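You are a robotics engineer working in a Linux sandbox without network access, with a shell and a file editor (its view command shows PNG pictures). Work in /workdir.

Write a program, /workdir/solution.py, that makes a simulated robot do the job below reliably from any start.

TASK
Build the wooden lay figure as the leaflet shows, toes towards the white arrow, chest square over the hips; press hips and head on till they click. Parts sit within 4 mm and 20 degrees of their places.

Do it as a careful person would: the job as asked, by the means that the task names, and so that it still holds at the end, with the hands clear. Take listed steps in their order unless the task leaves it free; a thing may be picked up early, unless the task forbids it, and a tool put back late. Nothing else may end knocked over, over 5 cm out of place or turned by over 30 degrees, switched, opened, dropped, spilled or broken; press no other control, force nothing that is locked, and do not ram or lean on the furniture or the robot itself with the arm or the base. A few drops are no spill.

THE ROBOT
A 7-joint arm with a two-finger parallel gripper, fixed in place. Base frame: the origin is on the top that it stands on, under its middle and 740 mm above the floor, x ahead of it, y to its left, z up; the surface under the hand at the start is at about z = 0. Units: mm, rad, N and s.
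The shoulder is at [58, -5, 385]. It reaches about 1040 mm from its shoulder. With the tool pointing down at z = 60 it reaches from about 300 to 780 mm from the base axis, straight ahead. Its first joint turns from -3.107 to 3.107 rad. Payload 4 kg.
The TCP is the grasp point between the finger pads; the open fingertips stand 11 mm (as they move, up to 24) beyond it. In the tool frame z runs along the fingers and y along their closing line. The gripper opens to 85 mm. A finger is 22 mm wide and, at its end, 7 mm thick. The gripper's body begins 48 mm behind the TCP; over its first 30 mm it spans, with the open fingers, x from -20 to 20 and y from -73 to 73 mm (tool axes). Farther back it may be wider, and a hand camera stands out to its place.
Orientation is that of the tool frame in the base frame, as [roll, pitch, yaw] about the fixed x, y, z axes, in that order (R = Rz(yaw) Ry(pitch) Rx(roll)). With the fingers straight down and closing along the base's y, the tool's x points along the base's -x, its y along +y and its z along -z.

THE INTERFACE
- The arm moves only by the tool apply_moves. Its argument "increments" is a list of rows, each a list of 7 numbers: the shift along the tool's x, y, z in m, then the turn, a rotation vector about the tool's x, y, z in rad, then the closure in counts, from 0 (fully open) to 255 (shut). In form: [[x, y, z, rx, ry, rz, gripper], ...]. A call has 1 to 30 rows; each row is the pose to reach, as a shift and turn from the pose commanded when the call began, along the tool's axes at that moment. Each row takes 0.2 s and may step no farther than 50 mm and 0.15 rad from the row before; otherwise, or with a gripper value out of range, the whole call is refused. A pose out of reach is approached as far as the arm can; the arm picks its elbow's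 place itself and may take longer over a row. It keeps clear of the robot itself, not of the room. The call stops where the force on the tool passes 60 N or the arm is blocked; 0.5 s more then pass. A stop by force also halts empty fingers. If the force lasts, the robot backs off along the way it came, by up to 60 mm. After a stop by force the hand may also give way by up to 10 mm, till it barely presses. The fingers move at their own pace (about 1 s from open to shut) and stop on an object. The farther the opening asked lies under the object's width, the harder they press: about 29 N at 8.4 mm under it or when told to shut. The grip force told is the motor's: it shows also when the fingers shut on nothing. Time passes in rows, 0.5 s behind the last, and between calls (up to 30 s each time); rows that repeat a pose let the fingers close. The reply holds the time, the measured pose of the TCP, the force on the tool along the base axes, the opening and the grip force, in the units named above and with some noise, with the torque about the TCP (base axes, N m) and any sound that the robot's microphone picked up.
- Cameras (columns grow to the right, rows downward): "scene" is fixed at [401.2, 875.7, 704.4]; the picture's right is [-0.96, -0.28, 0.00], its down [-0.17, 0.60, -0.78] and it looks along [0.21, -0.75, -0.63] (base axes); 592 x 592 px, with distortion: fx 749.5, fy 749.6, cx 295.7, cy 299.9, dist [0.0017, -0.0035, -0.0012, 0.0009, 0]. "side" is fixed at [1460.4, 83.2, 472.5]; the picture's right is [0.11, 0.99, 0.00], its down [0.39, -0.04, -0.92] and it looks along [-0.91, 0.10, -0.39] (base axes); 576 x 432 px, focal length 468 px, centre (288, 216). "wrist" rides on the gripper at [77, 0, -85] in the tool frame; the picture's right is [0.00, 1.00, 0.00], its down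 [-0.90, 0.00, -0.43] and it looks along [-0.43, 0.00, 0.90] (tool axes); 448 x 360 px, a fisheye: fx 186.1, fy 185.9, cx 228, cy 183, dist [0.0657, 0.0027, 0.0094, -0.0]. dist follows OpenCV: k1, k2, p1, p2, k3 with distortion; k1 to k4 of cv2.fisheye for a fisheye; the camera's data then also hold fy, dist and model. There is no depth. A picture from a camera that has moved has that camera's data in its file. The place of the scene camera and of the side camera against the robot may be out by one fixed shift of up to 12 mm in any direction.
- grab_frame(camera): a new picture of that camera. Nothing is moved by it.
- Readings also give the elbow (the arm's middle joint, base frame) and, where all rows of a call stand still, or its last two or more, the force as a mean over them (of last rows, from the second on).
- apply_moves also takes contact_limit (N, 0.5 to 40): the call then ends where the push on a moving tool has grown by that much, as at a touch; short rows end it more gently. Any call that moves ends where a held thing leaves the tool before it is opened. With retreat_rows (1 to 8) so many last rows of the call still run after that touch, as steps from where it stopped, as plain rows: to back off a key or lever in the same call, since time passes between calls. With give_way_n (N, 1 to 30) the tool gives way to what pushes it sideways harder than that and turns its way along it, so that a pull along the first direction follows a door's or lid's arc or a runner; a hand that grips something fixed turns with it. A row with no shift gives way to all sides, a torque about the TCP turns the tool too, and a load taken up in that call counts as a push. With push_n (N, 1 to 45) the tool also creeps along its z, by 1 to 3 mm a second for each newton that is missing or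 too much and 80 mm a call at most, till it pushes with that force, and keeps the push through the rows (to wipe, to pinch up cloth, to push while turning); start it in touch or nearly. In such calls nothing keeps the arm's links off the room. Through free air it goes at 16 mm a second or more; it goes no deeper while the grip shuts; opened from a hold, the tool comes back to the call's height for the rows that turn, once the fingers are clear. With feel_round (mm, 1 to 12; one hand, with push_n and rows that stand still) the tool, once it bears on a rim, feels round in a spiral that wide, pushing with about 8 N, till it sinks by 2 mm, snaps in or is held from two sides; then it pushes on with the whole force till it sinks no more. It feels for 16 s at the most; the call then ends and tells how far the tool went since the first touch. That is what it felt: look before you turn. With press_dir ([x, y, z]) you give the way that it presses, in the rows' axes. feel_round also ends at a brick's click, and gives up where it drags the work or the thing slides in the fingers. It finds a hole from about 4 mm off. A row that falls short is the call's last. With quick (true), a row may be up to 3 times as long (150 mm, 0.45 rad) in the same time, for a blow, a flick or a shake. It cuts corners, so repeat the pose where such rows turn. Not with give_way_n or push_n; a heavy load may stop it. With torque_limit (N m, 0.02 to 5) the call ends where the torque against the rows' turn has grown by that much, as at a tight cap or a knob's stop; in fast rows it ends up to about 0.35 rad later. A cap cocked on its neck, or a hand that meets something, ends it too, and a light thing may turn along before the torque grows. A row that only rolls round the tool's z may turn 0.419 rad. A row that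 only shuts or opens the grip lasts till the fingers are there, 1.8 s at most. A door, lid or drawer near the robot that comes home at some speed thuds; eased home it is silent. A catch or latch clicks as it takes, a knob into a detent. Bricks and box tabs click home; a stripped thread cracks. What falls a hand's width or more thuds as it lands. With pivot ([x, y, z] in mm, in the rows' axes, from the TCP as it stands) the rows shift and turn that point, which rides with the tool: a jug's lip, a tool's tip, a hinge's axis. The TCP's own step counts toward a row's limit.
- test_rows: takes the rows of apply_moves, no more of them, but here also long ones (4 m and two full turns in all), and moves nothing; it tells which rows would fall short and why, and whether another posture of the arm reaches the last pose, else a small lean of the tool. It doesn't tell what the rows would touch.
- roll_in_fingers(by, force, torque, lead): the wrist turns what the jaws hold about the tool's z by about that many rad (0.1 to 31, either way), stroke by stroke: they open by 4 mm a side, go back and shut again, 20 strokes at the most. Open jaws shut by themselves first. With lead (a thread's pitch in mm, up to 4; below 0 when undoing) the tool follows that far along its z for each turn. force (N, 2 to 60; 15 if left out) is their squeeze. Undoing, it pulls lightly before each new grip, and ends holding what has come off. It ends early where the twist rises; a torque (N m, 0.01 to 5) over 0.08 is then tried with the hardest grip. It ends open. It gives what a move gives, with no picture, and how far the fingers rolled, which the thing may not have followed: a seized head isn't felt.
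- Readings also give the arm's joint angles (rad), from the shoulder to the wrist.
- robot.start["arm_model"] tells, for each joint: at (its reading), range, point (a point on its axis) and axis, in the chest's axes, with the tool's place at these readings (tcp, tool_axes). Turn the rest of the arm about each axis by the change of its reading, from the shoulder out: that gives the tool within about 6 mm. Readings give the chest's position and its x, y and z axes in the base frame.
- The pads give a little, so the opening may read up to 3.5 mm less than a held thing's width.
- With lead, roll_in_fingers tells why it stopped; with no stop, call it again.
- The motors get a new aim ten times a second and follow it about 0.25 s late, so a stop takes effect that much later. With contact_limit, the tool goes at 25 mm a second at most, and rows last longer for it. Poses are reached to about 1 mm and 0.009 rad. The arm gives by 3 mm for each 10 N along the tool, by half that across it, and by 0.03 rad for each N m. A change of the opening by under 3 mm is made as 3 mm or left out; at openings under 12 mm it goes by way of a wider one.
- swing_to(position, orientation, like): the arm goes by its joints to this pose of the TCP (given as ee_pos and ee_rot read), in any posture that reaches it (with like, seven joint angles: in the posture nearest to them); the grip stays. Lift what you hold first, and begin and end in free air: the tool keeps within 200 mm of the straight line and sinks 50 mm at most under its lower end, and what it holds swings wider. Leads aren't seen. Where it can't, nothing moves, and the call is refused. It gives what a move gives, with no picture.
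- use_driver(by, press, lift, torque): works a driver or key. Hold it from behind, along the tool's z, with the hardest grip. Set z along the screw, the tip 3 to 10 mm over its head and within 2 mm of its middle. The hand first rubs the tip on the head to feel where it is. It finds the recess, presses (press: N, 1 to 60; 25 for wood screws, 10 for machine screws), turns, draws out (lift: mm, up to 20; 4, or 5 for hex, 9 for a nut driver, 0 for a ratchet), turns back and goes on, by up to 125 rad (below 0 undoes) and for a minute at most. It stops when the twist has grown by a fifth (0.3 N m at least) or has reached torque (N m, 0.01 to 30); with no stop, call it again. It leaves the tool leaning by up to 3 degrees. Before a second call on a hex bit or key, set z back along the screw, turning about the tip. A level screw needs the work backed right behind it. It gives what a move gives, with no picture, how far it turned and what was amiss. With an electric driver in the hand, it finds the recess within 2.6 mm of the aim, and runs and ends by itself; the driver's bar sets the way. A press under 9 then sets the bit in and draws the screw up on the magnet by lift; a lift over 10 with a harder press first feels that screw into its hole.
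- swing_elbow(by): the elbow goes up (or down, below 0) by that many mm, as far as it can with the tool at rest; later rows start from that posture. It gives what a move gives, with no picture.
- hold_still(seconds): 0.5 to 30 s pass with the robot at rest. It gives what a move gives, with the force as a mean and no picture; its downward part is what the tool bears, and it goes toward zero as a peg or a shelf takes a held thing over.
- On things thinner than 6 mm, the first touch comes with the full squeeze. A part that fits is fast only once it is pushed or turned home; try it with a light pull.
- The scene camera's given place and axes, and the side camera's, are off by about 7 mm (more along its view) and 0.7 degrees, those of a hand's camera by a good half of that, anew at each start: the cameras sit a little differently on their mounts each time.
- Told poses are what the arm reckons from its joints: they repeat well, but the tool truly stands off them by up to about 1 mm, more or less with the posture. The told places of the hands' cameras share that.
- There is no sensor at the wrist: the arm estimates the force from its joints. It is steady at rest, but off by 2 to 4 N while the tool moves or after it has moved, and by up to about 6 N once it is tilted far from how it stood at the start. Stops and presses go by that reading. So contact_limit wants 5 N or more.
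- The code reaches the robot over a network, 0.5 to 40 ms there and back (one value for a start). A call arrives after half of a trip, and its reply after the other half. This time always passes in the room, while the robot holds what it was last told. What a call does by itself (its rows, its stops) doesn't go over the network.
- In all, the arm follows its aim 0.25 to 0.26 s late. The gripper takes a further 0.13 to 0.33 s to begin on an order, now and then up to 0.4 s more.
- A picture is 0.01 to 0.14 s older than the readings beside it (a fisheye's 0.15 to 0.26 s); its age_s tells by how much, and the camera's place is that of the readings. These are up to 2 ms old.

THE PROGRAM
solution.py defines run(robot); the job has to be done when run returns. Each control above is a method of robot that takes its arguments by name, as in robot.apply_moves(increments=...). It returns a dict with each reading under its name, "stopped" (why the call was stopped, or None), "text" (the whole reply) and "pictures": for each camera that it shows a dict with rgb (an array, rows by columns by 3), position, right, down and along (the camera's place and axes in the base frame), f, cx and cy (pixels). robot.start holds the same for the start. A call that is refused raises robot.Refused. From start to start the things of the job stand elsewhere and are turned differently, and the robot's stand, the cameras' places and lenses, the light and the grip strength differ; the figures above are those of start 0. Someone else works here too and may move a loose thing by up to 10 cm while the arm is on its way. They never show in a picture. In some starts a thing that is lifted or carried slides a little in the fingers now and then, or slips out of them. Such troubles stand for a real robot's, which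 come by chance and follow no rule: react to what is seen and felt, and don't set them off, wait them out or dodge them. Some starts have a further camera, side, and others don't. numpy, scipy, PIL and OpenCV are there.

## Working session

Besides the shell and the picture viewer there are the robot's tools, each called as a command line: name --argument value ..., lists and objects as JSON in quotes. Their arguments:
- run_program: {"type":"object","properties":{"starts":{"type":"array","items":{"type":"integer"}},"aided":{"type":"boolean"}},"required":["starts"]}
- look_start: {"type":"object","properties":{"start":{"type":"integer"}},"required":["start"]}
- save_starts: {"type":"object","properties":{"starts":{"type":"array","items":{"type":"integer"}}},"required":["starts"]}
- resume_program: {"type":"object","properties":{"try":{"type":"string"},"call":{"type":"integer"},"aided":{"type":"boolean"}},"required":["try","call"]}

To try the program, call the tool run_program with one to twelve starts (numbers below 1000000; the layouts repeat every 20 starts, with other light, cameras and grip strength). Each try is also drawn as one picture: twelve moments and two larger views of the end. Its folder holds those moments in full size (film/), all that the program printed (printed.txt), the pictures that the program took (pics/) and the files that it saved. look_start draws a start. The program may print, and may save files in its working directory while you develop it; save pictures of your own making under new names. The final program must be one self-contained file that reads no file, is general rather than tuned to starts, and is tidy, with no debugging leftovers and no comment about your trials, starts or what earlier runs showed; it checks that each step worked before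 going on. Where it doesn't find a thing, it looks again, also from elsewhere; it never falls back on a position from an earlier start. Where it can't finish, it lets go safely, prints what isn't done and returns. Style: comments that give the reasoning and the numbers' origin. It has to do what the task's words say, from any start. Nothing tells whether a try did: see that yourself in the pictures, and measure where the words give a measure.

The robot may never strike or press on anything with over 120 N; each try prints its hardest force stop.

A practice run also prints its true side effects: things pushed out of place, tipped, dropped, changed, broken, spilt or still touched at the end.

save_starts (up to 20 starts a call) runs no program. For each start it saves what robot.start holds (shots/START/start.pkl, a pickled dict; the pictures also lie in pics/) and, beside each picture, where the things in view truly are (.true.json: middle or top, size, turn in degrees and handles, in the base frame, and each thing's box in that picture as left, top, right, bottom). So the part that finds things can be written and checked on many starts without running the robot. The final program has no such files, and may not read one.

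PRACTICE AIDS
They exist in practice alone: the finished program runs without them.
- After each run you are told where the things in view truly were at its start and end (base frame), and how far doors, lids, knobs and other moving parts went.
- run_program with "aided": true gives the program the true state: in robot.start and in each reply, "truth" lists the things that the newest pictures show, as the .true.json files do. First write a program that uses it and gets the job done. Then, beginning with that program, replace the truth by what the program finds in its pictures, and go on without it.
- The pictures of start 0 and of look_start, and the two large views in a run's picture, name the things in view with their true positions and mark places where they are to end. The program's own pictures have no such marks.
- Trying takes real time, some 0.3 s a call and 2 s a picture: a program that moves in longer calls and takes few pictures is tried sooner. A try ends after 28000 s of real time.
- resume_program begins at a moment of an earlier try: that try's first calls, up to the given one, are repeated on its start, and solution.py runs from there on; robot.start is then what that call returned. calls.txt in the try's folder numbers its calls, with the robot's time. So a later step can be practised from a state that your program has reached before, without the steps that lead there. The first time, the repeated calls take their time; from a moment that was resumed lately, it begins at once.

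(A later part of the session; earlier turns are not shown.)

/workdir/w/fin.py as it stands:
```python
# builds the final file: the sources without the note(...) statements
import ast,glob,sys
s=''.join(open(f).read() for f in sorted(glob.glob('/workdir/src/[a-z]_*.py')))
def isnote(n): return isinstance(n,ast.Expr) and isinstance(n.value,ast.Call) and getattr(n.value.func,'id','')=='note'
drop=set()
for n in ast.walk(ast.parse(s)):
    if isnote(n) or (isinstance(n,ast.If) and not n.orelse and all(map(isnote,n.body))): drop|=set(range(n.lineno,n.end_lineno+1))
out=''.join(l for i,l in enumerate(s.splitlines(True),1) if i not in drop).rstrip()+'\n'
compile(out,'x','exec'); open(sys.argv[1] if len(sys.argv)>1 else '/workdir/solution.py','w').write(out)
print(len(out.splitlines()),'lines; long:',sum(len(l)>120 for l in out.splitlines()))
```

```bash
cd /workdir; export OMP_NUM_THREADS=1 OPENBLAS_NUM_THREADS=1; cat /tmp/simA.txt | tail -1; python w/fin.py; cp -r src bak/src_019; cp solution.py bak/solution_019.py; python -c "import solution; print('ok')"
```

```text
9 24s 13 hips>B 2.3 L5,1 o64-52 | hips 2.2 L61,37 o64-52 | arm 4.8 L12,75 o40-28 | arm>B 5.9 L6,6 o40-28 | arm 4.4 L58,29 o40-28 | head>B 2.0 L20,20 o56-44
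2587 lines; long: 0
ok
```

run_program --starts '[100,101,102,103,104,105,106,107,108,109]'

```text
start 100: the program ran to its end; ended at 1007 s after 741 calls; force stops 0; side effects: none; picture: runs/019_start100/film.png
truly, at the start (base frame, mm): figure shin middle [659.0, -14.0, 40.0], turned 5.0 degrees; figure thigh middle [731.0, 9.0, 37.0], turned 80.0 degrees; figure shin middle [359.0, 139.0, 40.0], turned -128.0 degrees; figure thigh middle [474.0, 167.0, 37.0], turned 123.0 degrees; figure waist ball middle [709.0, -70.0, 17.0], turned -115.0 degrees; figure chest middle [677.0, 147.0, 34.0], turned 24.0 degrees; figure arm middle [543.0, 395.0, 6.0], turned -155.0 degrees; figure arm middle [517.0, 310.0, 15.0], turned -48.0 degrees; figure hips middle [877.0, 12.0, 15.0], turned 58.0 degrees; figure head middle [335.0, 343.0, 14.0], turned -179.0 degrees; lay figure leaflet middle [383.0, -112.0, 133.0], turned 138.0 degrees
truly, at the end (base frame, mm): figure shin middle [579.0, 94.0, 56.0], turned 137.0 degrees; figure thigh middle [553.0, 105.0, 115.0], turned -27.0 degrees; figure shin middle [560.0, 112.0, 56.0], turned 129.0 degrees; figure thigh middle [571.0, 87.0, 115.0], turned 4.0 degrees; figure waist ball middle [562.0, 96.0, 179.0], turned -58.0 degrees; figure chest middle [562.0, 95.0, 212.0], turned 135.0 degrees; figure arm middle [583.0, 75.0, 196.0], turned -40.0 degrees; figure arm middle [541.0, 116.0, 196.0], turned 134.0 degrees; figure hips middle [562.0, 96.0, 194.0], turned 135.0 degrees; figure head middle [562.0, 97.0, 260.0], turned 165.0 degrees; lay figure leaflet middle [383.0, -112.0, 133.0], turned 138.0 degrees; figure stand middle [562.0, 96.0, 80.0], turned 135.0 degrees; lay figure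 board middle [576.0, 110.0, 55.0], turned 135.0 degrees
The figure is built.

start 101: the program ran to its end; ended at 1047 s after 777 calls; force stops 0; side effects: none; picture: runs/019_start101/film.png
truly, at the start (base frame, mm): figure shin middle [497.0, 239.0, 40.0], turned 127.0 degrees; figure thigh middle [440.0, 76.0, 37.0], turned 155.0 degrees; figure shin middle [364.0, 539.0, 40.0], turned 65.0 degrees; figure thigh middle [635.0, 445.0, 28.0], turned 83.0 degrees; figure waist ball middle [490.0, 154.0, 17.0], turned 33.0 degrees; figure chest middle [613.0, 320.0, 34.0], turned 132.0 degrees; figure arm middle [604.0, 633.0, 15.0], turned 60.0 degrees; figure arm middle [424.0, 549.0, 15.0], turned 80.0 degrees; figure hips middle [372.0, 148.0, 16.0], turned -99.0 degrees; figure head middle [500.0, 585.0, 21.0], turned -151.0 degrees; lay figure leaflet middle [170.0, 358.0, 133.0], turned 85.0 degrees
truly, at the end (base frame, mm): figure shin middle [475.0, 383.0, 56.0], turned 91.0 degrees; figure thigh middle [465.0, 358.0, 115.0], turned -96.0 degrees; figure shin middle [475.0, 357.0, 56.0], turned 89.0 degrees; figure thigh middle [465.0, 383.0, 115.0], turned -83.0 degrees; figure waist ball middle [465.0, 370.0, 179.0], turned 153.0 degrees; figure chest middle [465.0, 371.0, 212.0], turned 87.0 degrees; figure arm middle [464.0, 341.0, 196.0], turned -92.0 degrees; figure arm middle [467.0, 400.0, 196.0], turned 85.0 degrees; figure hips middle [465.0, 370.0, 194.0], turned 89.0 degrees; figure head middle [465.0, 370.0, 259.0], turned -91.0 degrees; lay figure leaflet middle [170.0, 358.0, 133.0], turned 85.0 degrees; figure stand middle [465.0, 370.0, 80.0], turned 90.0 degrees; lay figure board middle [485.0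, 370.0, 55.0], turned 90.0 degrees
truly, parts that move: brown mailer right front ear turns from 90 (shut) to 0 (open) degrees: -0 at the start, -0 to -0 on the way, -0 at the end; brown mailer front wall turns from 90 (shut) to 0 (open) degrees: 0 at the start, 0 to 0 on the way, 0 at the end; brown mailer left front ear turns from 90 (shut) to 0 (open) degrees: -0 at the start, -0 to -0 on the way, -0 at the end
The figure is built.

start 102: the program ran to its end; ended at 1795 s after 1196 calls; force stops 0; side effects: none; picture: runs/019_start102/film.png
truly, at the start (base frame, mm): figure shin middle [385.0, 111.0, 40.0], turned -171.0 degrees; figure thigh middle [420.0, 188.0, 37.0], turned 48.0 degrees; figure shin middle [373.0, 243.0, 40.0], turned -29.0 degrees; figure thigh middle [357.0, 534.0, 37.0], turned 53.0 degrees; figure waist ball middle [585.0, 40.0, 12.0], turned 143.0 degrees; figure chest middle [571.0, 447.0, 34.0], turned -107.0 degrees; figure arm middle [653.0, 567.0, 6.0], turned 176.0 degrees; figure arm middle [455.0, 542.0, 15.0], turned 100.0 degrees; figure hips middle [485.0, 243.0, 19.0], turned -134.0 degrees; figure head middle [502.0, 679.0, 21.0], turned -36.0 degrees; yellow t-shirt middle [314.0, -101.0, 32.0], its own corners (two of the hem, then the upper outer ends) [[300.0, -16.0, 2.0], [318.0, -93.0, 1.0], [216.0, -149.0, 1.0], [388.0, -44.0, 1.0]], the middle of its top edge [287.0, -191.0, 2.0], 21% lying open
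truly, at the end (base frame, mm): figure shin middle [476.0, 383.0, 56.0], turned 91.0 degrees; figure thigh middle [466.0, 358.0, 115.0], turned 153.0 degrees; figure shin middle [476.0, 357.0, 56.0], turned 89.0 degrees; figure thigh middle [466.0, 383.0, 115.0], turned 145.0 degrees; figure waist ball middle [466.0, 370.0, 179.0], turned -55.0 degrees; figure chest middle [465.0, 370.0, 212.0], turned -89.0 degrees; figure arm middle [465.0, 399.0, 196.0], turned 89.0 degrees; figure arm middle [466.0, 340.0, 196.0], turned -89.0 degrees; figure hips middle [466.0, 370.0, 194.0], turned -88.0 degrees; figure head middle [465.0, 370.0, 260.0], turned -89.0 degrees; lay figure leaflet middle [192.0, 359.0, 133.0], turned 87.0 degrees; figure stand middle [466.0, 370.0, 80.0], turned 90.0 degrees; lay figure board middle [485.0, 370.0, 55.0], turned 90.0 degrees
truly, parts that move: brown mailer right outer wall turns from 90 (shut) to 0 (open) degrees: -0 at the start, -0 to -0 on the way, -0 at the end; brown mailer right inner wall turns from 90 (shut) to 0 (open) degrees: -0 at the start, -0 to -0 on the way, -0 at the end; brown mailer right front ear turns from 90 (shut) to 0 (open) degrees: -0 at the start, -0 to -0 on the way, -0 at the end; brown mailer left outer wall turns from 90 (shut) to 0 (open) degrees: -0 at the start, -0 to -0 on the way, -0 at the end; brown mailer front wall turns from 90 (shut) to 0 (open) degrees: 0 at the start, 0 to 0 on the way, 0 at the end; brown mailer left front ear turns from 90 (shut) to 0 (open) degrees: -0 at the start, -0 to -0 on the way, -0 at the end; brown mailer left inner wall turns from 90 (shut) to 0 (open) degrees: -0 at the start, -0 to -0 on the way, -0 at the end
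Setback: a swing ended early (the held thing left the tool; the commanded pose is now the measured one).
Setback: the hips slipped out of the fingers.
Setback: the arm does not lie as was thought.
Setback: the arm does not lie as was thought.
Setback: something has been moved.
Setback: a swing ended early (the held thing left the tool; the commanded pose is now the measured one).
Setback: the arm slipped out of the fingers.
Setback: the robot refused a swing (it found no way there; nothing moved).
Setback: a swing ended early (the held thing left the tool; the commanded pose is now the measured one).
Setback: the arm slipped out of the fingers.
The figure is built.

start 103: the program ran to its end; ended at 1457 s after 992 calls; force stops 0; side effects: none; picture: runs/019_start103/film.png
truly, at the start (base frame, mm): figure shin middle [409.0, 123.0, 40.0], turned -178.0 degrees; figure thigh middle [367.0, 101.0, 37.0], turned -73.0 degrees; figure shin middle [331.0, 266.0, 31.0], turned -74.0 degrees; figure thigh middle [354.0, 383.0, 37.0], turned 52.0 degrees; figure waist ball middle [488.0, 124.0, 17.0], turned 29.0 degrees; figure chest middle [584.0, 330.0, 34.0], turned 126.0 degrees; figure arm middle [510.0, 539.0, 16.0], turned -150.0 degrees; figure arm middle [382.0, 626.0, 15.0], turned -169.0 degrees; figure hips middle [626.0, 99.0, 16.0], turned -6.0 degrees; figure head middle [506.0, 610.0, 22.0], turned -2.0 degrees; yellow t-shirt middle [314.0, -101.0, 32.0], its own corners (two of the hem, then the upper outer ends) [[300.0, -16.0, 2.0], [318.0, -93.0, 1.0], [216.0, -149.0, 1.0], [388.0, -44.0, 1.0]], the middle of its top edge [287.0, -191.0, 2.0], 21% lying open
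truly, at the end (base frame, mm): figure shin middle [476.0, 357.0, 56.0], turned 89.0 degrees; figure thigh middle [466.0, 383.0, 115.0], turned 30.0 degrees; figure shin middle [476.0, 383.0, 56.0], turned 91.0 degrees; figure thigh middle [466.0, 358.0, 115.0], turned 160.0 degrees; figure waist ball middle [465.0, 370.0, 179.0], turned -168.0 degrees; figure chest middle [465.0, 370.0, 212.0], turned 91.0 degrees; figure arm middle [466.0, 341.0, 196.0], turned -89.0 degrees; figure arm middle [465.0, 399.0, 196.0], turned 91.0 degrees; figure hips middle [465.0, 370.0, 194.0], turned 89.0 degrees; figure head middle [465.0, 372.0, 260.0], turned -18.0 degrees; lay figure leaflet middle [179.0, 372.0, 133.0], turned 86.0 degrees; figure stand middle [465.0, 370.0, 80.0], turned 90.0 degrees; lay figure board middle [485.0, 370.0, 55.0], turned 90.0 degrees
Setback: the fingers did not get hold of the arm.
Setback: something has been moved.
Setback: the arm does not lie as was thought.
Setback: the fingers did not get hold of the arm.
Setback: the fingers did not get hold of the arm.
Setback: the fingers did not get hold of the arm.
Setback: the fingers did not get hold of the arm.
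Setback: the arm does not lie as was thought.
Setback: the fingers did not get hold of the arm.
Setback: the fingers did not get hold of the arm.
Setback: the fingers did not get hold of the arm.
The figure is built.

start 104: the program ran to its end; ended at 1751 s after 1208 calls; force stops 0; side effects: none; picture: runs/019_start104/film.png
truly, at the start (base frame, mm): figure shin middle [684.0, -166.0, 40.0], turned -167.0 degrees; figure thigh middle [818.0, 50.0, 37.0], turned 33.0 degrees; figure shin middle [211.0, 214.0, 9.0], turned 10.0 degrees; figure thigh middle [402.0, 129.0, 37.0], turned -87.0 degrees; figure waist ball middle [859.0, -57.0, 17.0], turned 33.0 degrees; figure chest middle [620.0, 234.0, 34.0], turned -166.0 degrees; figure arm middle [505.0, 363.0, 20.0], turned -92.0 degrees; figure arm middle [475.0, 371.0, 13.0], turned 104.0 degrees; figure hips middle [733.0, -12.0, 19.0], turned -130.0 degrees; figure head middle [318.0, 355.0, 12.0], turned 150.0 degrees; lay figure leaflet middle [397.0, -144.0, 133.0], turned 143.0 degrees; figure stand middle [562.0, 95.0, 80.0], turned 135.0 degrees; lay figure board middle [576.0, 110.0, 55.0], turned 135.0 degrees
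truly, at the end (base frame, mm): figure shin middle [579.0, 94.0, 56.0], turned 134.0 degrees; figure thigh middle [553.0, 105.0, 115.0], turned -163.0 degrees; figure shin middle [560.0, 113.0, 56.0], turned 141.0 degrees; figure thigh middle [572.0, 87.0, 115.0], turned 158.0 degrees; figure waist ball middle [562.0, 96.0, 179.0], turned -39.0 degrees; figure chest middle [562.0, 96.0, 212.0], turned -42.0 degrees; figure arm middle [540.0, 115.0, 196.0], turned 137.0 degrees; figure arm middle [584.0, 76.0, 196.0], turned -45.0 degrees; figure hips middle [562.0, 96.0, 194.0], turned 134.0 degrees; figure head middle [562.0, 96.0, 259.0], turned 122.0 degrees
truly, parts that move: brown mailer right inner wall turns from 90 (shut) to 0 (open) degrees: -0 at the start, -0 to -0 on the way, -0 at the end; brown mailer right front ear turns from 90 (shut) to 0 (open) degrees: -0 at the start, -0 to -0 on the way, -0 at the end; brown mailer left outer wall turns from 90 (shut) to 0 (open) degrees: -0 at the start, -0 to -0 on the way, -0 at the end; brown mailer front wall turns from 90 (shut) to 0 (open) degrees: 0 at the start, 0 to 0 on the way, 0 at the end; brown mailer right outer wall turns from 90 (shut) to 0 (open) degrees: -0 at the start, -0 to -0 on the way, -0 at the end; brown mailer left front ear turns from 90 (shut) to 0 (open) degrees: -0 at the start, -0 to -0 on the way, -0 at the end
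Setback: a swing ended early (the held thing left the tool; the commanded pose is now the measured one).
Setback: the chest slipped out of the fingers.
Setback: something has been moved.
Setback: the arm did not find its way in.
Setback: a swing ended early (the held thing left the tool; the commanded pose is now the measured one).
Setback: the arm slipped out of the fingers.
Setback: a swing ended early (the held thing left the tool; the commanded pose is now the measured one).
Setback: the arm slipped out of the fingers.
Setback: a swing ended early (the held thing left the tool; the commanded pose is now the measured one).
Setback: the arm slipped out of the fingers.
The figure is built.

start 105: the program ran to its end; ended at 967 s after 702 calls; force stops 0; side effects: none; picture: runs/019_start105/film.png
truly, at the start (base frame, mm): figure shin middle [741.0, -51.0, 40.0], turned 150.0 degrees; figure thigh middle [762.0, -208.0, 37.0], turned -37.0 degrees; figure shin middle [544.0, 146.0, 40.0], turned 42.0 degrees; figure thigh middle [572.0, -125.0, 37.0], turned 101.0 degrees; figure waist ball middle [862.0, -114.0, 17.0], turned 59.0 degrees; figure chest middle [663.0, 109.0, 34.0], turned -167.0 degrees; figure arm middle [261.0, 180.0, 14.0], turned 40.0 degrees; figure arm middle [505.0, 231.0, 15.0], turned -132.0 degrees; figure hips middle [747.0, -271.0, 15.0], turned 71.0 degrees; figure head middle [383.0, 221.0, 21.0], turned 128.0 degrees; lay figure leaflet middle [397.0, -189.0, 133.0], turned 128.0 degrees; figure stand middle [562.0, 25.0, 80.0], turned 135.0 degrees; lay figure board middle [576.0, 39.0, 55.0], turned 135.0 degrees
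truly, at the end (base frame, mm): figure shin middle [561.0, 42.0, 56.0], turned 135.0 degrees; figure thigh middle [554.0, 35.0, 115.0], turned 98.0 degrees; figure shin middle [579.0, 24.0, 56.0], turned 134.0 degrees; figure thigh middle [572.0, 16.0, 115.0], turned 45.0 degrees; figure waist ball middle [563.0, 25.0, 179.0], turned -17.0 degrees; figure chest middle [563.0, 26.0, 212.0], turned 133.0 degrees; figure arm middle [583.0, 4.0, 196.0], turned -46.0 degrees; figure arm middle [543.0, 47.0, 196.0], turned 132.0 degrees; figure hips middle [563.0, 25.0, 194.0], turned 134.0 degrees; figure head middle [562.0, 26.0, 260.0], turned -90.0 degrees; figure stand middle [563.0, 25.0, 80.0], turned 135.0 degrees; lay figure leaflet middle [397.0, -189.0, 133.0], turned 128.0 degrees; lay figure board middle [576.0, 39.0, 55.0], turned 135.0 degrees
The figure is built.

start 106: the program ran to its end; ended at 928 s after 701 calls; force stops 0; side effects: none; picture: runs/019_start106/film.png
truly, at the start (base frame, mm): figure shin middle [606.0, 30.0, 40.0], turned 130.0 degrees; figure thigh middle [379.0, 120.0, 37.0], turned 79.0 degrees; figure shin middle [614.0, 412.0, 40.0], turned 88.0 degrees; figure thigh middle [633.0, 360.0, 28.0], turned -148.0 degrees; figure waist ball middle [574.0, -45.0, 17.0], turned -155.0 degrees; figure chest middle [617.0, 291.0, 34.0], turned -52.0 degrees; figure arm middle [657.0, 461.0, 6.0], turned -159.0 degrees; figure arm middle [382.0, 470.0, 15.0], turned -19.0 degrees; figure hips middle [347.0, 2.0, 15.0], turned -168.0 degrees; figure head middle [533.0, 480.0, 21.0], turned -65.0 degrees; lay figure leaflet middle [196.0, 330.0, 133.0], turned 100.0 degrees; figure stand middle [465.0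, 270.0, 80.0], turned 90.0 degrees; lay figure board middle [485.0, 270.0, 55.0], turned 90.0 degrees
truly, at the end (base frame, mm): figure shin middle [477.0, 283.0, 56.0], turned 94.0 degrees; figure thigh middle [466.0, 283.0, 115.0], turned -37.0 degrees; figure shin middle [476.0, 257.0, 56.0], turned 89.0 degrees; figure thigh middle [466.0, 257.0, 115.0], turned -77.0 degrees; figure waist ball middle [593.0, -40.0, 17.0], turned -151.0 degrees; figure chest middle [617.0, 291.0, 34.0], turned -52.0 degrees; figure arm middle [657.0, 461.0, 6.0], turned -159.0 degrees; figure arm middle [382.0, 470.0, 15.0], turned -19.0 degrees; figure hips middle [466.0, 270.0, 194.0], turned 89.0 degrees; figure head middle [533.0, 478.0, 22.0], turned -75.0 degrees; figure stand middle [466.0, 270.0, 80.0], turned 90.0 degrees; lay figure leaflet middle [196.0, 330.0, 133.0], turned 100.0 degrees; lay figure board middle [485.0, 270.0, 55.0], turned 90.0 degrees
Setback: the hips does not lie as was thought.
Setback: the fingers did not get hold of the ball.
Setback: the fingers did not get hold of the ball.
Setback: the fingers did not get hold of the ball.
Setback: the fingers did not get hold of the ball.
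Setback: the fingers did not get hold of the ball.
Setback: the ball slipped out of the fingers.
Setback: the fingers did not get hold of the ball.
Setback: the fingers did not get hold of the ball.
Setback: the fingers did not get hold of the ball.
Setback: the fingers did not get hold of the ball.
Setback: the fingers did not get hold of the ball.
Setback: the fingers did not get hold of the ball.
Setback: the ball slipped out of the fingers.
Setback: the ball slipped out of the fingers.
Setback: the fingers did not get hold of the ball.
Not done: ball not put on; chest not put on; arm not put on; arm not put on; head not put on.

start 107: the program ran to its end; ended at 1118 s after 784 calls; force stops 0; side effects: none; picture: runs/019_start107/film.png
truly, at the start (base frame, mm): figure shin middle [441.0, 57.0, 40.0], turned -29.0 degrees; figure thigh middle [648.0, 73.0, 10.0], turned -76.0 degrees; figure shin middle [363.0, 329.0, 40.0], turned -168.0 degrees; figure thigh middle [385.0, 461.0, 37.0], turned -86.0 degrees; figure waist ball middle [564.0, 32.0, 8.0], turned 139.0 degrees; figure chest middle [581.0, 334.0, 34.0], turned -109.0 degrees; figure arm middle [378.0, 662.0, 15.0], turned 83.0 degrees; figure arm middle [488.0, 555.0, 15.0], turned -116.0 degrees; figure hips middle [663.0, 174.0, 11.0], turned 46.0 degrees; figure head middle [486.0, 605.0, 21.0], turned 50.0 degrees; lay figure leaflet middle [173.0, 414.0, 133.0], turned 82.0 degrees; figure stand middle [465.0, 370.0, 80.0], turned 90.0 degrees; lay figure board middle [485.0, 370.0, 55.0], turned 90.0 degrees
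truly, at the end (base frame, mm): figure shin middle [476.0, 383.0, 56.0], turned 91.0 degrees; figure thigh middle [466.0, 357.0, 115.0], turned 85.0 degrees; figure shin middle [476.0, 357.0, 56.0], turned 89.0 degrees; figure thigh middle [466.0, 383.0, 115.0], turned 31.0 degrees; figure waist ball middle [465.0, 370.0, 179.0], turned -119.0 degrees; figure chest middle [465.0, 371.0, 212.0], turned 92.0 degrees; figure arm middle [464.0, 400.0, 196.0], turned 91.0 degrees; figure arm middle [466.0, 341.0, 196.0], turned -88.0 degrees; figure hips middle [465.0, 370.0, 194.0], turned 89.0 degrees; figure head middle [465.0, 371.0, 260.0], turned -116.0 degrees; lay figure leaflet middle [173.0, 414.0, 133.0], turned 82.0 degrees; figure stand middle [465.0, 370.0, 80.0], turned 90.0 degrees; lay figure board middle [485.0, 370.0, 55.0], turned 90.0 degrees
The figure is built.

start 108: the program ran to its end; ended at 1071 s after 767 calls; force stops 0; side effects: none; picture: runs/019_start108/film.png
truly, at the start (base frame, mm): figure shin middle [593.0, 126.0, 40.0], turned 66.0 degrees; figure thigh middle [648.0, 43.0, 10.0], turned -94.0 degrees; figure shin middle [447.0, 162.0, 40.0], turned 10.0 degrees; figure thigh middle [586.0, 388.0, 37.0], turned 121.0 degrees; figure waist ball middle [484.0, -40.0, 17.0], turned -87.0 degrees; figure chest middle [611.0, 311.0, 34.0], turned -179.0 degrees; figure arm middle [437.0, 475.0, 15.0], turned -130.0 degrees; figure arm middle [524.0, 461.0, 15.0], turned -157.0 degrees; figure hips middle [347.0, -48.0, 17.0], turned -116.0 degrees; figure head middle [503.0, 553.0, 21.0], turned -12.0 degrees; figure stand middle [465.0, 270.0, 80.0], turned 90.0 degrees; lay figure leaflet middle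 [184.0, 348.0, 133.0], turned 75.0 degrees; lay figure board middle [485.0, 270.0, 55.0], turned 90.0 degrees
truly, at the end (base frame, mm): figure shin middle [476.0, 283.0, 56.0], turned 92.0 degrees; figure thigh middle [465.0, 257.0, 115.0], turned -27.0 degrees; figure shin middle [476.0, 256.0, 56.0], turned 85.0 degrees; figure thigh middle [466.0, 283.0, 115.0], turned -33.0 degrees; figure waist ball middle [465.0, 270.0, 179.0], turned 3.0 degrees; figure chest middle [465.0, 270.0, 212.0], turned -92.0 degrees; figure arm middle [464.0, 241.0, 196.0], turned -95.0 degrees; figure arm middle [466.0, 299.0, 196.0], turned 88.0 degrees; figure hips middle [466.0, 270.0, 194.0], turned -92.0 degrees; figure head middle [465.0, 271.0, 259.0], turned -75.0 degrees; figure stand middle [466.0, 270.0, 80.0], turned 89.0 degrees; lay figure leaflet middle [184.0, 348.0, 133.0], turned 75.0 degrees; lay figure board middle [485.0, 270.0, 55.0], turned 90.0 degrees
Setback: the hips slipped out of the fingers.
The figure is built.

start 109: the program ran to its end; ended at 953 s after 722 calls; force stops 0; side effects: none; picture: runs/019_start109/film.png
truly, at the start (base frame, mm): figure shin middle [438.0, 69.0, 40.0], turned -63.0 degrees; figure thigh middle [517.0, 128.0, 37.0], turned 162.0 degrees; figure shin middle [361.0, 377.0, 40.0], turned 81.0 degrees; figure thigh middle [476.0, 416.0, 37.0], turned -53.0 degrees; figure waist ball middle [469.0, -6.0, 17.0], turned -114.0 degrees; figure chest middle [604.0, 290.0, 34.0], turned 116.0 degrees; figure arm middle [436.0, 476.0, 15.0], turned 96.0 degrees; figure arm middle [616.0, 426.0, 14.0], turned -36.0 degrees; figure hips middle [602.0, 18.0, 16.0], turned 92.0 degrees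; figure head middle [496.0, 613.0, 13.0], turned 73.0 degrees; lay figure leaflet middle [180.0, 386.0, 133.0], turned 102.0 degrees; figure stand middle [465.0, 270.0, 80.0], turned 90.0 degrees; lay figure board middle [485.0, 270.0, 55.0], turned 90.0 degrees
truly, at the end (base frame, mm): figure shin middle [476.0, 257.0, 56.0], turned 88.0 degrees; figure thigh middle [465.0, 283.0, 115.0], turned -50.0 degrees; figure shin middle [475.0, 282.0, 56.0], turned 89.0 degrees; figure thigh middle [465.0, 257.0, 115.0], turned 130.0 degrees; figure waist ball middle [465.0, 270.0, 179.0], turned -10.0 degrees; figure chest middle [465.0, 270.0, 212.0], turned 90.0 degrees; figure arm middle [464.0, 240.0, 196.0], turned -93.0 degrees; figure arm middle [464.0, 299.0, 196.0], turned 90.0 degrees; figure hips middle [465.0, 270.0, 194.0], turned -88.0 degrees; figure head middle [465.0, 270.0, 260.0], turned -179.0 degrees; figure stand middle [465.0, 270.0, 80.0], turned 90.0 degrees
The figure is built.
```

View /workdir/runs/019_start106/film.png

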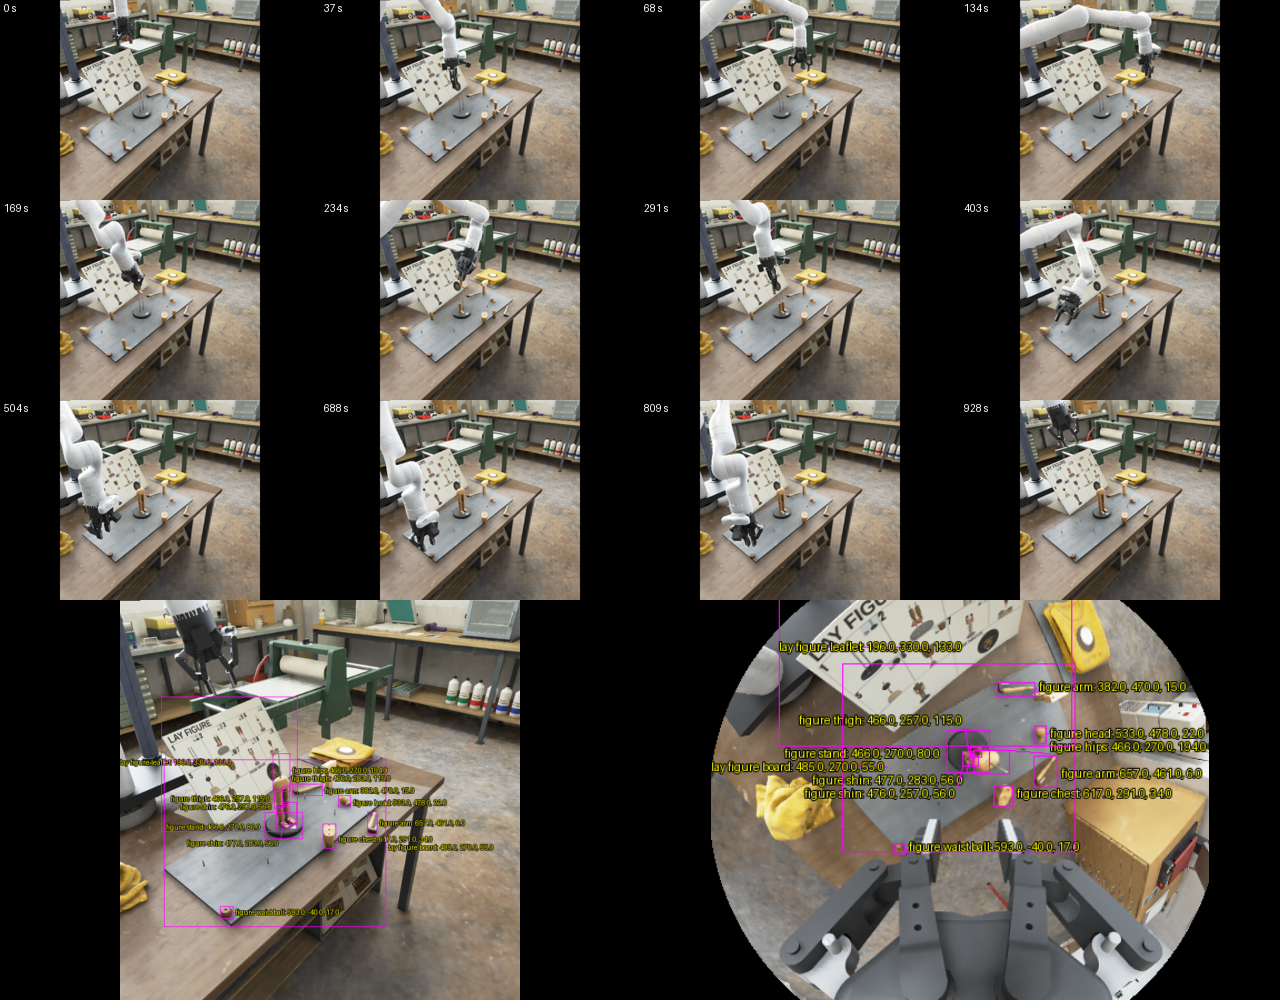

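```bash
cd /workdir/runs/019_start106; ls; ls pics | wc -l; wc calls.txt; head -5 calls.txt | cut -c1-300; sed -n 395,470p calls.txt | cut -c1-260
```

```text
calls.txt
film
film.png
pics
printed.txt
solution.py
320
  701  2804 15945 calls.txt
1 1.2 s apply_moves
2 2.3 s hold_still
3 2.3 s grab_frame
4 3.4 s hold_still
5 3.5 s grab_frame
395 531.6 s grab_frame
396 532.7 s apply_moves
397 533.7 s hold_still
398 533.8 s grab_frame
399 535.1 s apply_moves
400 537.5 s apply_moves
401 539.8 s apply_moves
402 540.8 s hold_still
403 542.1 s apply_moves
404 543.1 s apply_moves
405 544.7 s apply_moves
406 548.3 s swing_to
407 551.9 s swing_to
408 555.4 s swing_to
409 556.5 s hold_still
410 556.5 s grab_frame
411 557.7 s swing_to
412 558.9 s apply_moves
413 559.9 s hold_still
414 559.9 s grab_frame
415 561.3 s apply_moves
416 562.3 s hold_still
417 562.3 s grab_frame
418 563.6 s apply_moves
419 564.6 s hold_still
420 564.6 s grab_frame
421 565.7 s apply_moves
422 568.0 s apply_moves
423 569.9 s apply_moves
424 570.9 s hold_still
425 572.5 s apply_moves
426 573.4 s apply_moves
427 575.0 s apply_moves
428 578.6 s swing_to
429 582.0 s swing_to
430 585.4 s swing_to
431 586.5 s hold_still
432 586.5 s grab_frame
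433 587.7 s swing_to
434 588.9 s apply_moves
435 589.9 s hold_still
436 589.9 s grab_frame
437 591.3 s apply_moves
438 592.3 s hold_still
439 592.3 s grab_frame
440 593.5 s apply_moves
441 594.5 s hold_still
442 594.5 s grab_frame
443 595.6 s apply_moves
444 597.9 s apply_moves
445 600.4 s apply_moves
446 601.4 s hold_still
447 602.5 s apply_moves
448 603.5 s apply_moves
449 605.0 s apply_moves
450 606.1 s swing_to
451 607.1 s hold_still
452 607.1 s grab_frame
453 608.4 s swing_to
454 609.6 s apply_moves
455 610.6 s hold_still
456 610.6 s grab_frame
457 612.0 s apply_moves
458 613.0 s hold_still
459 613.0 s grab_frame
460 614.1 s apply_moves
461 615.2 s hold_still
462 615.2 s grab_frame
463 616.2 s apply_moves
464 618.6 s apply_moves
465 620.4 s apply_moves
466 621.4 s hold_still
467 622.2 s apply_moves
468 623.3 s hold_still
469 623.3 s grab_frame
470 625.4 s swing_to
```

```bash
cd /workdir; cat w/mk.sh w/exp1.py w/lg.py w/sm.py; sh w/mk.sh exp1; ls runs/019_start106/pics | sed -n 190,260p | tr '\n' ' '
```

```text
cd /workdir; sh w/bld.sh; cat w/core.py w/dev_hook.py w/${1:-exp1}.py > solution.py; python -m py_compile solution.py

RESUME=None
CAP=1500
_next=Job.next_step
def next_step(s):
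    if Rec.me.n>CAP: note('END cap'); return None
    step=_next(s)
    if not step: note('END')
    elif s.figure: s.watch.survey.views=[]; dump(s,'ck%d.pkl'%Rec.me.n)
    return step
Job.next_step=next_step
def run(robot):
    t=time.time()
    if RESUME:
        robot=Rec(robot,RESUME[1]); job=undump('/workdir/runs/%s/ck%d.pkl'%RESUME); job.driver.reading=robot.start
    else:
        robot=Rec(robot); job=Job(robot)
    try:
        try: job.work()
        finally: job.finish()
    except Exception: traceback.print_exc()
    finally:
        dump(dict(job=job,log=robot.log,views=ALLVIEWS),'log.pkl'); print(round(time.time()-t),round(robot.t))
import sys
exec(open('/workdir/w/core.py').read()); exec(open('/workdir/w/dev_hook.py').read())
from mont import mont
def draw(b,w,others=(),size=130,s=3,at=None):
    bs=b if isinstance(b,list) else [b]
    c=w.project(bs[0].middle if at is None else at); o=np.round(c)-size//2
    im=cv2.warpAffine(w.rgb[...,::-1].copy(),np.float32([[s,0,-o[0]*s],[0,s,-o[1]*s]]),(int(size*s),int(size*s)),flags=cv2.INTER_CUBIC)
    for b in bs:
      for u in (w.project(b.outline(w,others)[0])-o)*s: cv2.circle(im,tuple(np.round(u*8).astype(int)),5,(255,0,0),-1,cv2.LINE_AA,3)
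    return im
class Lazy(dict):
    def __getitem__(s,n):
        v=dict.__getitem__(s,n)
        if isinstance(v,Frozen): v=v.thaw(); s[n]=v
        return v
def L(run):
    D=undump(f'/workdir/runs/{run}/log.pkl'); D['V']=Lazy({(v.d['n'] if isinstance(v,Frozen) else v.n):v for v in D['views']}); D['R']={x[0]:x[3] for x in D['log']}; return D
def CK(run,n):
    import glob,re
    c=max(c for c in (int(re.findall(r'ck(\d+)',f)[0]) for f in glob.glob(f'/workdir/runs/{run}/ck*.pkl')) if c<=n)
    return undump(f'/workdir/runs/{run}/ck{c}.pkl')
def show(log,a,b):
    for n,name,k,r in log:
        if a<=n<=b and name!='grab_frame':
            inc=k.get('increments'); kk={x:y for x,y in k.items() if x not in('increments','like','orientation')}
            print(n,name[:5],(len(inc),(np.array(inc[-1][:6])*1000).round(1)) if inc else '',kk,r.get('clock'),r.get('ee_pos'),r.get('ee_rot'),r.get('force'),r.get('gripper_width'),extra(r)[:300])
import sys,re,glob,os
# compact story of a run: plans, probes, presses, troubles
for run in sorted(os.path.basename(d) for a in sys.argv[1:] for d in glob.glob('/workdir/runs/'+a+'*')):
    out=[];pr=0;push=None
    for l in open(f'/workdir/runs/{run}/notes.txt'):
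        w=l.split()
        if len(w)<2: continue
        k=w[1]
        if k=='probe': pr+=1; continue
        if k=='push': push=w[4]; continue
        if pr>1: out.append('p%d'%pr)
        pr=0
        if k=='PLAN': out.append('| %s %s%s %s'%(w[0],w[2][:5] if w[3] in('Seat','Place') else '','>B' if w[3]=='Place' else '',w[-3]))
        elif k=='pressed': out.append('%s@%s'%('click' if w[2]=='True' else 'NOCLICK',push))
        elif k=='seated' and float(w[4])<.85: out.append('ok%s'%w[4])
        elif k in('TROUBLE','LOST','MEND','REVIEW','END','DROP','PUT'): out.append('[%s %s]'%(w[0],' '.join(w[1+(k=='TROUBLE'):])[:60]))
        elif k=='found' and int(w[0])>80: out.append('found '+w[2])
    p=open(f'/workdir/runs/{run}/printed.txt').read()
    print(run,' '.join(out),p[-600:] if 'Traceback' in p else '')
431_wrist.png 435_wrist.json 435_wrist.png 438_wrist.json 438_wrist.png 450_wrist.json 450_wrist.png 455_wrist.json 455_wrist.png 458_wrist.json 458_wrist.png 461_wrist.json 461_wrist.png 473_wrist.json 473_wrist.png 478_wrist.json 478_wrist.png 481_wrist.json 481_wrist.png 484_wrist.json 484_wrist.png 494_wrist.json 494_wrist.png 498_wrist.json 498_wrist.png 501_wrist.json 501_wrist.png 504_wrist.json 504_wrist.png 512_wrist.json 512_wrist.png 515_wrist.json 515_wrist.png 519_wrist.json 519_wrist.png 522_wrist.json 522_wrist.png 525_wrist.json 525_wrist.png 529_wrist.json 529_wrist.png 534_wrist.json 534_wrist.png 537_wrist.json 537_wrist.png 540_wrist.json 540_wrist.png 550_wrist.json 550_wrist.png 554_wrist.json 554_wrist.png 557_wrist.json 557_wrist.png 560_wrist.json 560_wrist.png 571_wrist.json 571_wrist.png 575_wrist.json 575_wrist.png 578_wrist.json 578_wrist.png 581_wrist.json 581_wrist.png 591_wrist.json 591_wrist.png 595_wrist.json 595_wrist.png 598_wrist.json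 598_wrist.png 601_wrist.json 601_wrist.png 
```

run_program --starts '[106,103]' --aided true

```text
start 106: the program ran to its end; ended at 1081 s after 769 calls; force stops 0; side effects: none; picture: runs/020_start106/film.png
truly, at the start (base frame, mm): figure shin middle [606.0, 30.0, 40.0], turned 130.0 degrees; figure thigh middle [379.0, 120.0, 37.0], turned 79.0 degrees; figure shin middle [614.0, 412.0, 40.0], turned 88.0 degrees; figure thigh middle [633.0, 360.0, 28.0], turned -148.0 degrees; figure waist ball middle [574.0, -45.0, 17.0], turned -155.0 degrees; figure chest middle [617.0, 291.0, 34.0], turned -52.0 degrees; figure arm middle [657.0, 461.0, 6.0], turned -159.0 degrees; figure arm middle [382.0, 470.0, 15.0], turned -19.0 degrees; figure hips middle [347.0, 2.0, 15.0], turned -168.0 degrees; figure head middle [533.0, 480.0, 21.0], turned -65.0 degrees; lay figure leaflet middle [196.0, 330.0, 133.0], turned 100.0 degrees; figure stand middle [465.0, 270.0, 80.0], turned 90.0 degrees; lay figure board middle [485.0, 270.0, 55.0], turned 90.0 degrees
truly, at the end (base frame, mm): figure shin middle [477.0, 283.0, 56.0], turned 91.0 degrees; figure thigh middle [467.0, 283.0, 115.0], turned 167.0 degrees; figure shin middle [476.0, 258.0, 56.0], turned 95.0 degrees; figure thigh middle [466.0, 258.0, 115.0], turned -60.0 degrees; figure waist ball middle [596.0, 101.0, 17.0], turned -177.0 degrees; figure chest middle [617.0, 291.0, 34.0], turned -52.0 degrees; figure arm middle [657.0, 461.0, 6.0], turned -159.0 degrees; figure arm middle [382.0, 470.0, 15.0], turned -19.0 degrees; figure hips middle [466.0, 270.0, 194.0], turned 88.0 degrees; figure head middle [533.0, 478.0, 22.0], turned -75.0 degrees; lay figure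 leaflet middle [196.0, 330.0, 133.0], turned 100.0 degrees
Setback: the fingers did not get hold of the ball.
Setback: the fingers did not get hold of the ball.
Setback: the fingers did not get hold of the ball.
Setback: the ball slipped out of the fingers.
Setback: a swing ended early (the held thing left the tool; the commanded pose is now the measured one).
Setback: the ball slipped out of the fingers.
Setback: the ball slipped out of the fingers.
Setback: the fingers did not get hold of the ball.
Setback: the fingers did not get hold of the ball.
Setback: the fingers did not get hold of the ball.
Setback: the ball slipped out of the fingers.
Setback: the ball slipped out of the fingers.
Setback: the fingers did not get hold of the ball.
Setback: the ball slipped out of the fingers.
Setback: the fingers did not get hold of the ball.
Not done: ball not put on; chest not put on; arm not put on; arm not put on; head not put on.
925 843

start 103: the program ran to its end; ended at 1204 s after 786 calls; force stops 0; side effects: none; picture: runs/020_start103/film.png
truly, at the start (base frame, mm): figure shin middle [409.0, 123.0, 40.0], turned -178.0 degrees; figure thigh middle [367.0, 101.0, 37.0], turned -73.0 degrees; figure shin middle [331.0, 266.0, 31.0], turned -74.0 degrees; figure thigh middle [354.0, 383.0, 37.0], turned 52.0 degrees; figure waist ball middle [488.0, 124.0, 17.0], turned 29.0 degrees; figure chest middle [584.0, 330.0, 34.0], turned 126.0 degrees; figure arm middle [510.0, 539.0, 16.0], turned -150.0 degrees; figure arm middle [382.0, 626.0, 15.0], turned -169.0 degrees; figure hips middle [626.0, 99.0, 16.0], turned -6.0 degrees; figure head middle [506.0, 610.0, 22.0], turned -2.0 degrees; yellow t-shirt middle [314.0, -101.0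, 32.0], its own corners (two of the hem, then the upper outer ends) [[300.0, -16.0, 2.0], [318.0, -93.0, 1.0], [216.0, -149.0, 1.0], [388.0, -44.0, 1.0]], the middle of its top edge [287.0, -191.0, 2.0], 21% lying open
truly, at the end (base frame, mm): figure shin middle [476.0, 357.0, 56.0], turned 89.0 degrees; figure thigh middle [466.0, 383.0, 115.0], turned 168.0 degrees; figure shin middle [475.0, 383.0, 56.0], turned 91.0 degrees; figure thigh middle [465.0, 357.0, 115.0], turned 155.0 degrees; figure waist ball middle [465.0, 370.0, 179.0], turned 166.0 degrees; figure chest middle [465.0, 370.0, 212.0], turned 90.0 degrees; figure arm middle [523.0, 549.0, 15.0], turned -150.0 degrees; figure arm middle [392.0, 600.0, 15.0], turned -172.0 degrees; figure hips middle [465.0, 370.0, 194.0], turned 89.0 degrees; figure head middle [504.0, 615.0, 21.0], turned 70.0 degrees; lay figure leaflet middle [179.0, 372.0, 133.0], turned 86.0 degrees
Setback: the fingers did not get hold of the arm.
Setback: the fingers did not get hold of the arm.
Setback: the fingers did not get hold of the arm.
Setback: the fingers did not get hold of the arm.
Setback: the arm does not lie as was thought.
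Setback: the fingers did not get hold of the arm.
Setback: the fingers did not get hold of the arm.
Setback: the fingers did not get hold of the arm.
Setback: the fingers did not get hold of the arm.
Setback: the fingers did not get hold of the arm.
Setback: the fingers did not get hold of the arm.
Setback: the fingers did not get hold of the arm.
Setback: the fingers did not get hold of the arm.
Setback: the fingers did not get hold of the arm.
Setback: the arm does not lie as was thought.
Not done: arm not put on; arm not put on; head not put on.
1145 925
```

```bash
cd /workdir; export OMP_NUM_THREADS=1 OPENBLAS_NUM_THREADS=1; awk '$1>360 && $1<560' runs/020_start106/notes.txt | cut -c1-260 | head -70; echo ------; awk '$1>480' runs/020_start103/notes.txt | cut -c1-260 | head -70
```

```text
361 TROUBLE the fingers did not get hold of the ball 
361 PLAN ball Seat c1.1(0.6 0.5) L1,0 d4 o39-27
375 take ball 3 0.97 [ 0.72 -0.11 -0.68] [-0.06  0.12  0.  ]
377  at None [ 0.    0.42 -0.38] [-0.06 -0.09 -0.09]
379  width 14.5 26.6 1.9 [ 3.11 -0.18  7.91] [-0.03 -0.2  -0.09]
381 TROUBLE the fingers did not get hold of the ball 
381 PLAN ball Seat c1.2(0.7 0.5) L1,0 d4 o39-27
397 take ball 3 0.97 [2.66 0.07 0.61] [-0.34 -0.42  0.01]
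399  at None [-0.09  1.14  0.44] [-0.08  0.22  0.07]
401  width 18.5 26.6 1.1 [2.37 1.34 6.46] [-0.07 -0.37  0.19]
403 TROUBLE the fingers did not get hold of the ball 
403 PLAN ball Seat c1.1(0.6 0.5) L1,0 d4 o39-27
419 take ball 3 1.0 [ 0.84  1.02 -0.61] [ 0.41 -0.22 -0.01]
421  at None [-0.2  -0.21 -0.45] [ 0.12 -0.07 -0.02]
423  width 25.6 26.6 34.6 [-0.18  0.18 -0.06] [ 0.11 -0.25  0.1 ]
426  hold 0.92 39.0 [-0.92  1.59 -1.1 ] [-10.47  -0.36   0.19] 25.6
436 LOST ball
436 TROUBLE the ball slipped out of the fingers 
466 REVIEW 6
466  follow 6 0.9 1913.0 [-0.47 -0.42  0.14] [-0.05 -0.03 -0.25]
466   exam shin 6 1 0.89 304.0 [-0.4  0.3] 0.0 6.02
466   exam shin 6 1 0.94 305.0 [ 0.49 -0.1 ] 0.0 0.91
466   exam thigh 6 1 0.83 196.0 [0.05 0.4 ] 0.0 0.0
466   exam thigh 6 1 0.85 198.0 [ 0.5  -0.04] 0.0 -0.0
466   exam hips 6 1 0.92 258.0 [0.32 0.3 ] 0.0 0.0
466  follow 6 0.92 1920.0 [ 0.    0.01 -0.03] [-0.04 -0.02 -0.18]
466   exam shin 6 1 0.88 310.0 [-0.41  0.29] 0.0 5.9
466   exam shin 6 1 0.94 305.0 [ 0.49 -0.09] 0.0 0.89
466   exam thigh 6 1 0.82 199.0 [0.02 0.39] 0.0 0.0
466   exam thigh 6 1 0.86 197.0 [ 0.49 -0.08] 0.0 -0.0
466   exam hips 6 1 0.93 258.0 [0.33 0.29] 0.0 0.0
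466   exam ball 6 9 0.34 177.0 [0. 0.] 0.0 0.0
481 found ball 0.99 [527.2  110.37  23.5 ] [0.   0.97 0.24]
481 PLAN ball Seat c1.6(0.4 1.2) L15,60 d8 o39-27
485   roll ball 1 0.45 31.0
495 take ball 3 1.0 [ 1.2  -0.06 -2.96] [-4.9   1.93 -7.25]
497  at None [0.2  0.32 0.17] [ 0.14 -0.11  0.2 ]
499  width 26.5 26.6 35.2 [0.2  0.52 0.17] [ 0.14 -0.11  0.2 ]
502  hold 1.0 41.0 [-0.03  0.24  0.06] [-0.2  -0.43 -0.35] 26.5
504 TROUBLE a swing ended early (the held thing left the tool; the commanded pose is now the measured one) 
506 LOST ball
506 TROUBLE the ball slipped out of the fingers 
522 found ball 1.0 [586.64  95.31  17.55] [-0.02  0.    1.  ]
522 PLAN ball Seat c1.1(0.6 0.5) L1,0 d4 o39-27
536 take ball 3 1.0 [0.05 0.19 0.32] [ 1.05  0.17 -0.02]
538  at None [-0.09  0.32 -0.34] [ 0.05 -0.07 -0.12]
540  width 25.2 26.6 26.6 [0.01 0.32 0.16] [ 0.05 -0.07 -0.12]
543 LOST ball
543 TROUBLE the ball slipped out of the fingers 
557 found ball 1.0 [586.89  96.47  17.32] [-0.01  0.03  1.  ]
557 PLAN ball Seat c1.2(0.7 0.5) L1,0 d4 o39-27
------
493 take arm 3 0.99 [1.97 2.52 0.17] [ 0.62 -3.42 -0.47]
493   roll head 3 0.64 61.0
495  at None [ 0.31 -0.08 -0.34] [-0.2  -0.11 -0.06]
497  width 3.3 12.0 1.6 [1.13 0.54 2.56] [ 0.01 -0.25 -0.06]
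499 TROUBLE the fingers did not get hold of the arm 
499 PLAN arm Place c7.1(3.2 0.4) L21,22 d0 o45-33
516 take arm 3 0.95 [0.32 0.62 1.46] [ 0.78  0.87 -0.06]
518  at None [ 0.12 -0.21  0.45] [-0.01 -0.21  0.05]
520  width 24.0 33.0 0.4 [-0.08 -0.12  0.85] [-0.11 -0.23  0.01]
522 TROUBLE the fingers did not get hold of the arm 
522 PLAN arm Place c7.1(2.8 0.5) L21,22 d0 o45-33
526   roll arm 1 0.7 107.0
536 take arm 3 0.96 [ 2.41 -5.98 -0.39] [-0.09  0.43 -0.73]
538  at None [ 0.03 -0.33 -0.53] [ 0.01 -0.2  -0.01]
540  width 24.0 33.0 0.1 [0.14 0.39 1.28] [ 0.14 -0.29  0.03]
542 TROUBLE the fingers did not get hold of the arm 
542 PLAN arm Place c7.3(2.7 0.6) L28,30 d0 o45-33
546   roll arm 1 0.71 107.0
556 take arm 3 0.95 [ 2.02 -5.08  0.66] [ 0.15 -0.08 -0.37]
556   roll head 3 0.36 45.0
556 LOST head
556 TROUBLE the arm does not lie as was thought 
572 found head 0.97 [505.37 614.26  21.79] [0.   0.97 0.25]
572 PLAN arm Place c6.2(1.8 0.2) L1,1 d0 o24-12
589 take arm 3 0.98 [0.95 1.03 0.14] [-0.09  1.24  0.68]
591  at None [-0.2   0.47  0.1 ] [ 0.19 -0.09 -0.2 ]
593  width 0.9 12.0 1.9 [0.5  1.17 3.2 ] [ 0.21 -0.14 -0.2 ]
595 TROUBLE the fingers did not get hold of the arm 
595 PLAN arm Place c6.6(1.9 0.3) L0,1 d0 o24-12
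609 take arm 3 0.99 [0.85 0.98 0.1 ] [-0.01  0.34  0.63]
611  at None [ 0.02  0.06 -0.19] [ 0.06  0.02 -0.16]
613  width 0.0 12.0 0.4 [1.13 1.08 3.12] [ 0.25 -0.07 -0.16]
615 TROUBLE the fingers did not get hold of the arm 
615 PLAN arm Place c6.3(1.8 0.6) L0,1 d0 o24-12
629 take arm 3 0.98 [ 1.15  1.08 -0.07] [ 0.25 -0.93  0.48]
631  at None [-0.17 -0.28 -0.11] [-0.21  0.09  0.09]
633  width 0.0 12.0 0.9 [1.05 0.84 3.1 ] [ 0.06 -0.14  0.09]
635 TROUBLE the fingers did not get hold of the arm 
635 PLAN arm Place c6.7(2.0 0.5) L1,1 d0 o21-13
651 take arm 3 0.96 [1.2  0.85 0.23] [-2.24  6.19  0.  ]
653  at None [-0.5   0.45  0.49] [-0.1  -0.16 -0.15]
655  width 4.5 12.6 1.8 [0.3  1.16 2.89] [ 0.01 -0.22 -0.15]
657 TROUBLE the fingers did not get hold of the arm 
657 PLAN arm Place c7.3(2.6 1.1) L20,22 d0 o45-33
672 take arm 3 0.96 [ 0.33  0.05 -0.44] [-0.12 -0.2  -0.17]
674  at None [ 0.46 -0.2  -0.33] [ 0.19  0.12 -0.01]
676  width 24.3 33.0 1.2 [0.27 0.5  1.18] [ 0.2   0.07 -0.01]
678 TROUBLE the fingers did not get hold of the arm 
678 PLAN arm Place c7.8(3.0 0.4) L25,23 d0 o20-12
694 take arm 3 0.96 [ 0.72  0.35 -1.28] [ 0.33 -2.91 -0.19]
696  at None [ 0.3  -0.06  0.29] [-0.21  0.04  0.08]
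698  width 2.1 12.0 1.8 [1.12 0.65 2.89] [-0.11 -0.14 -0.01]
700 TROUBLE the fingers did not get hold of the arm 
700 PLAN arm Place c7.1(2.4 0.5) L3,1 d0 o24-12
716 take arm 3 0.99 [1.11 1.58 1.09] [ 1.79 -3.47 -0.27]
718  at None [-0.31 -0.43 -0.96] [-0.14  0.18  0.  ]
720  width 0.0 12.0 0.9 [0.6  0.6  2.64] [0.16 0.02 0.  ]
722 TROUBLE the fingers did not get hold of the arm 
722 PLAN arm Place c8.8(2.6 0.5) L21,22 d0 o45-33
729   roll arm 1 0.72 103.0
739 take arm 3 0.96 [ 2.22 -5.28  0.12] [ 0.16  0.28 -0.55]
741  at None [ 0.25 -0.1  -0.51] [-0.08 -0.3   0.1 ]
743  width 24.0 33.0 0.0 [0.32 0.62 0.85] [0.18 0.14 0.11]
745 TROUBLE the fingers did not get hold of the arm 
745 PLAN arm Place c9.2(2.7 0.6) L28,30 d0 o45-33
759 take arm 3 0.98 [ 2.72 -4.47  0.17] [-0.06 -0.75 -0.17]
759   roll arm 3 0.67 97.0
761  at None [0.59 0.38 0.43] [0.24 0.2  0.16]
763  width 24.0 33.0 0.1 [0.3  0.68 1.04] [0.25 0.09 0.16]
765 TROUBLE the fingers did not get hold of the arm 
```

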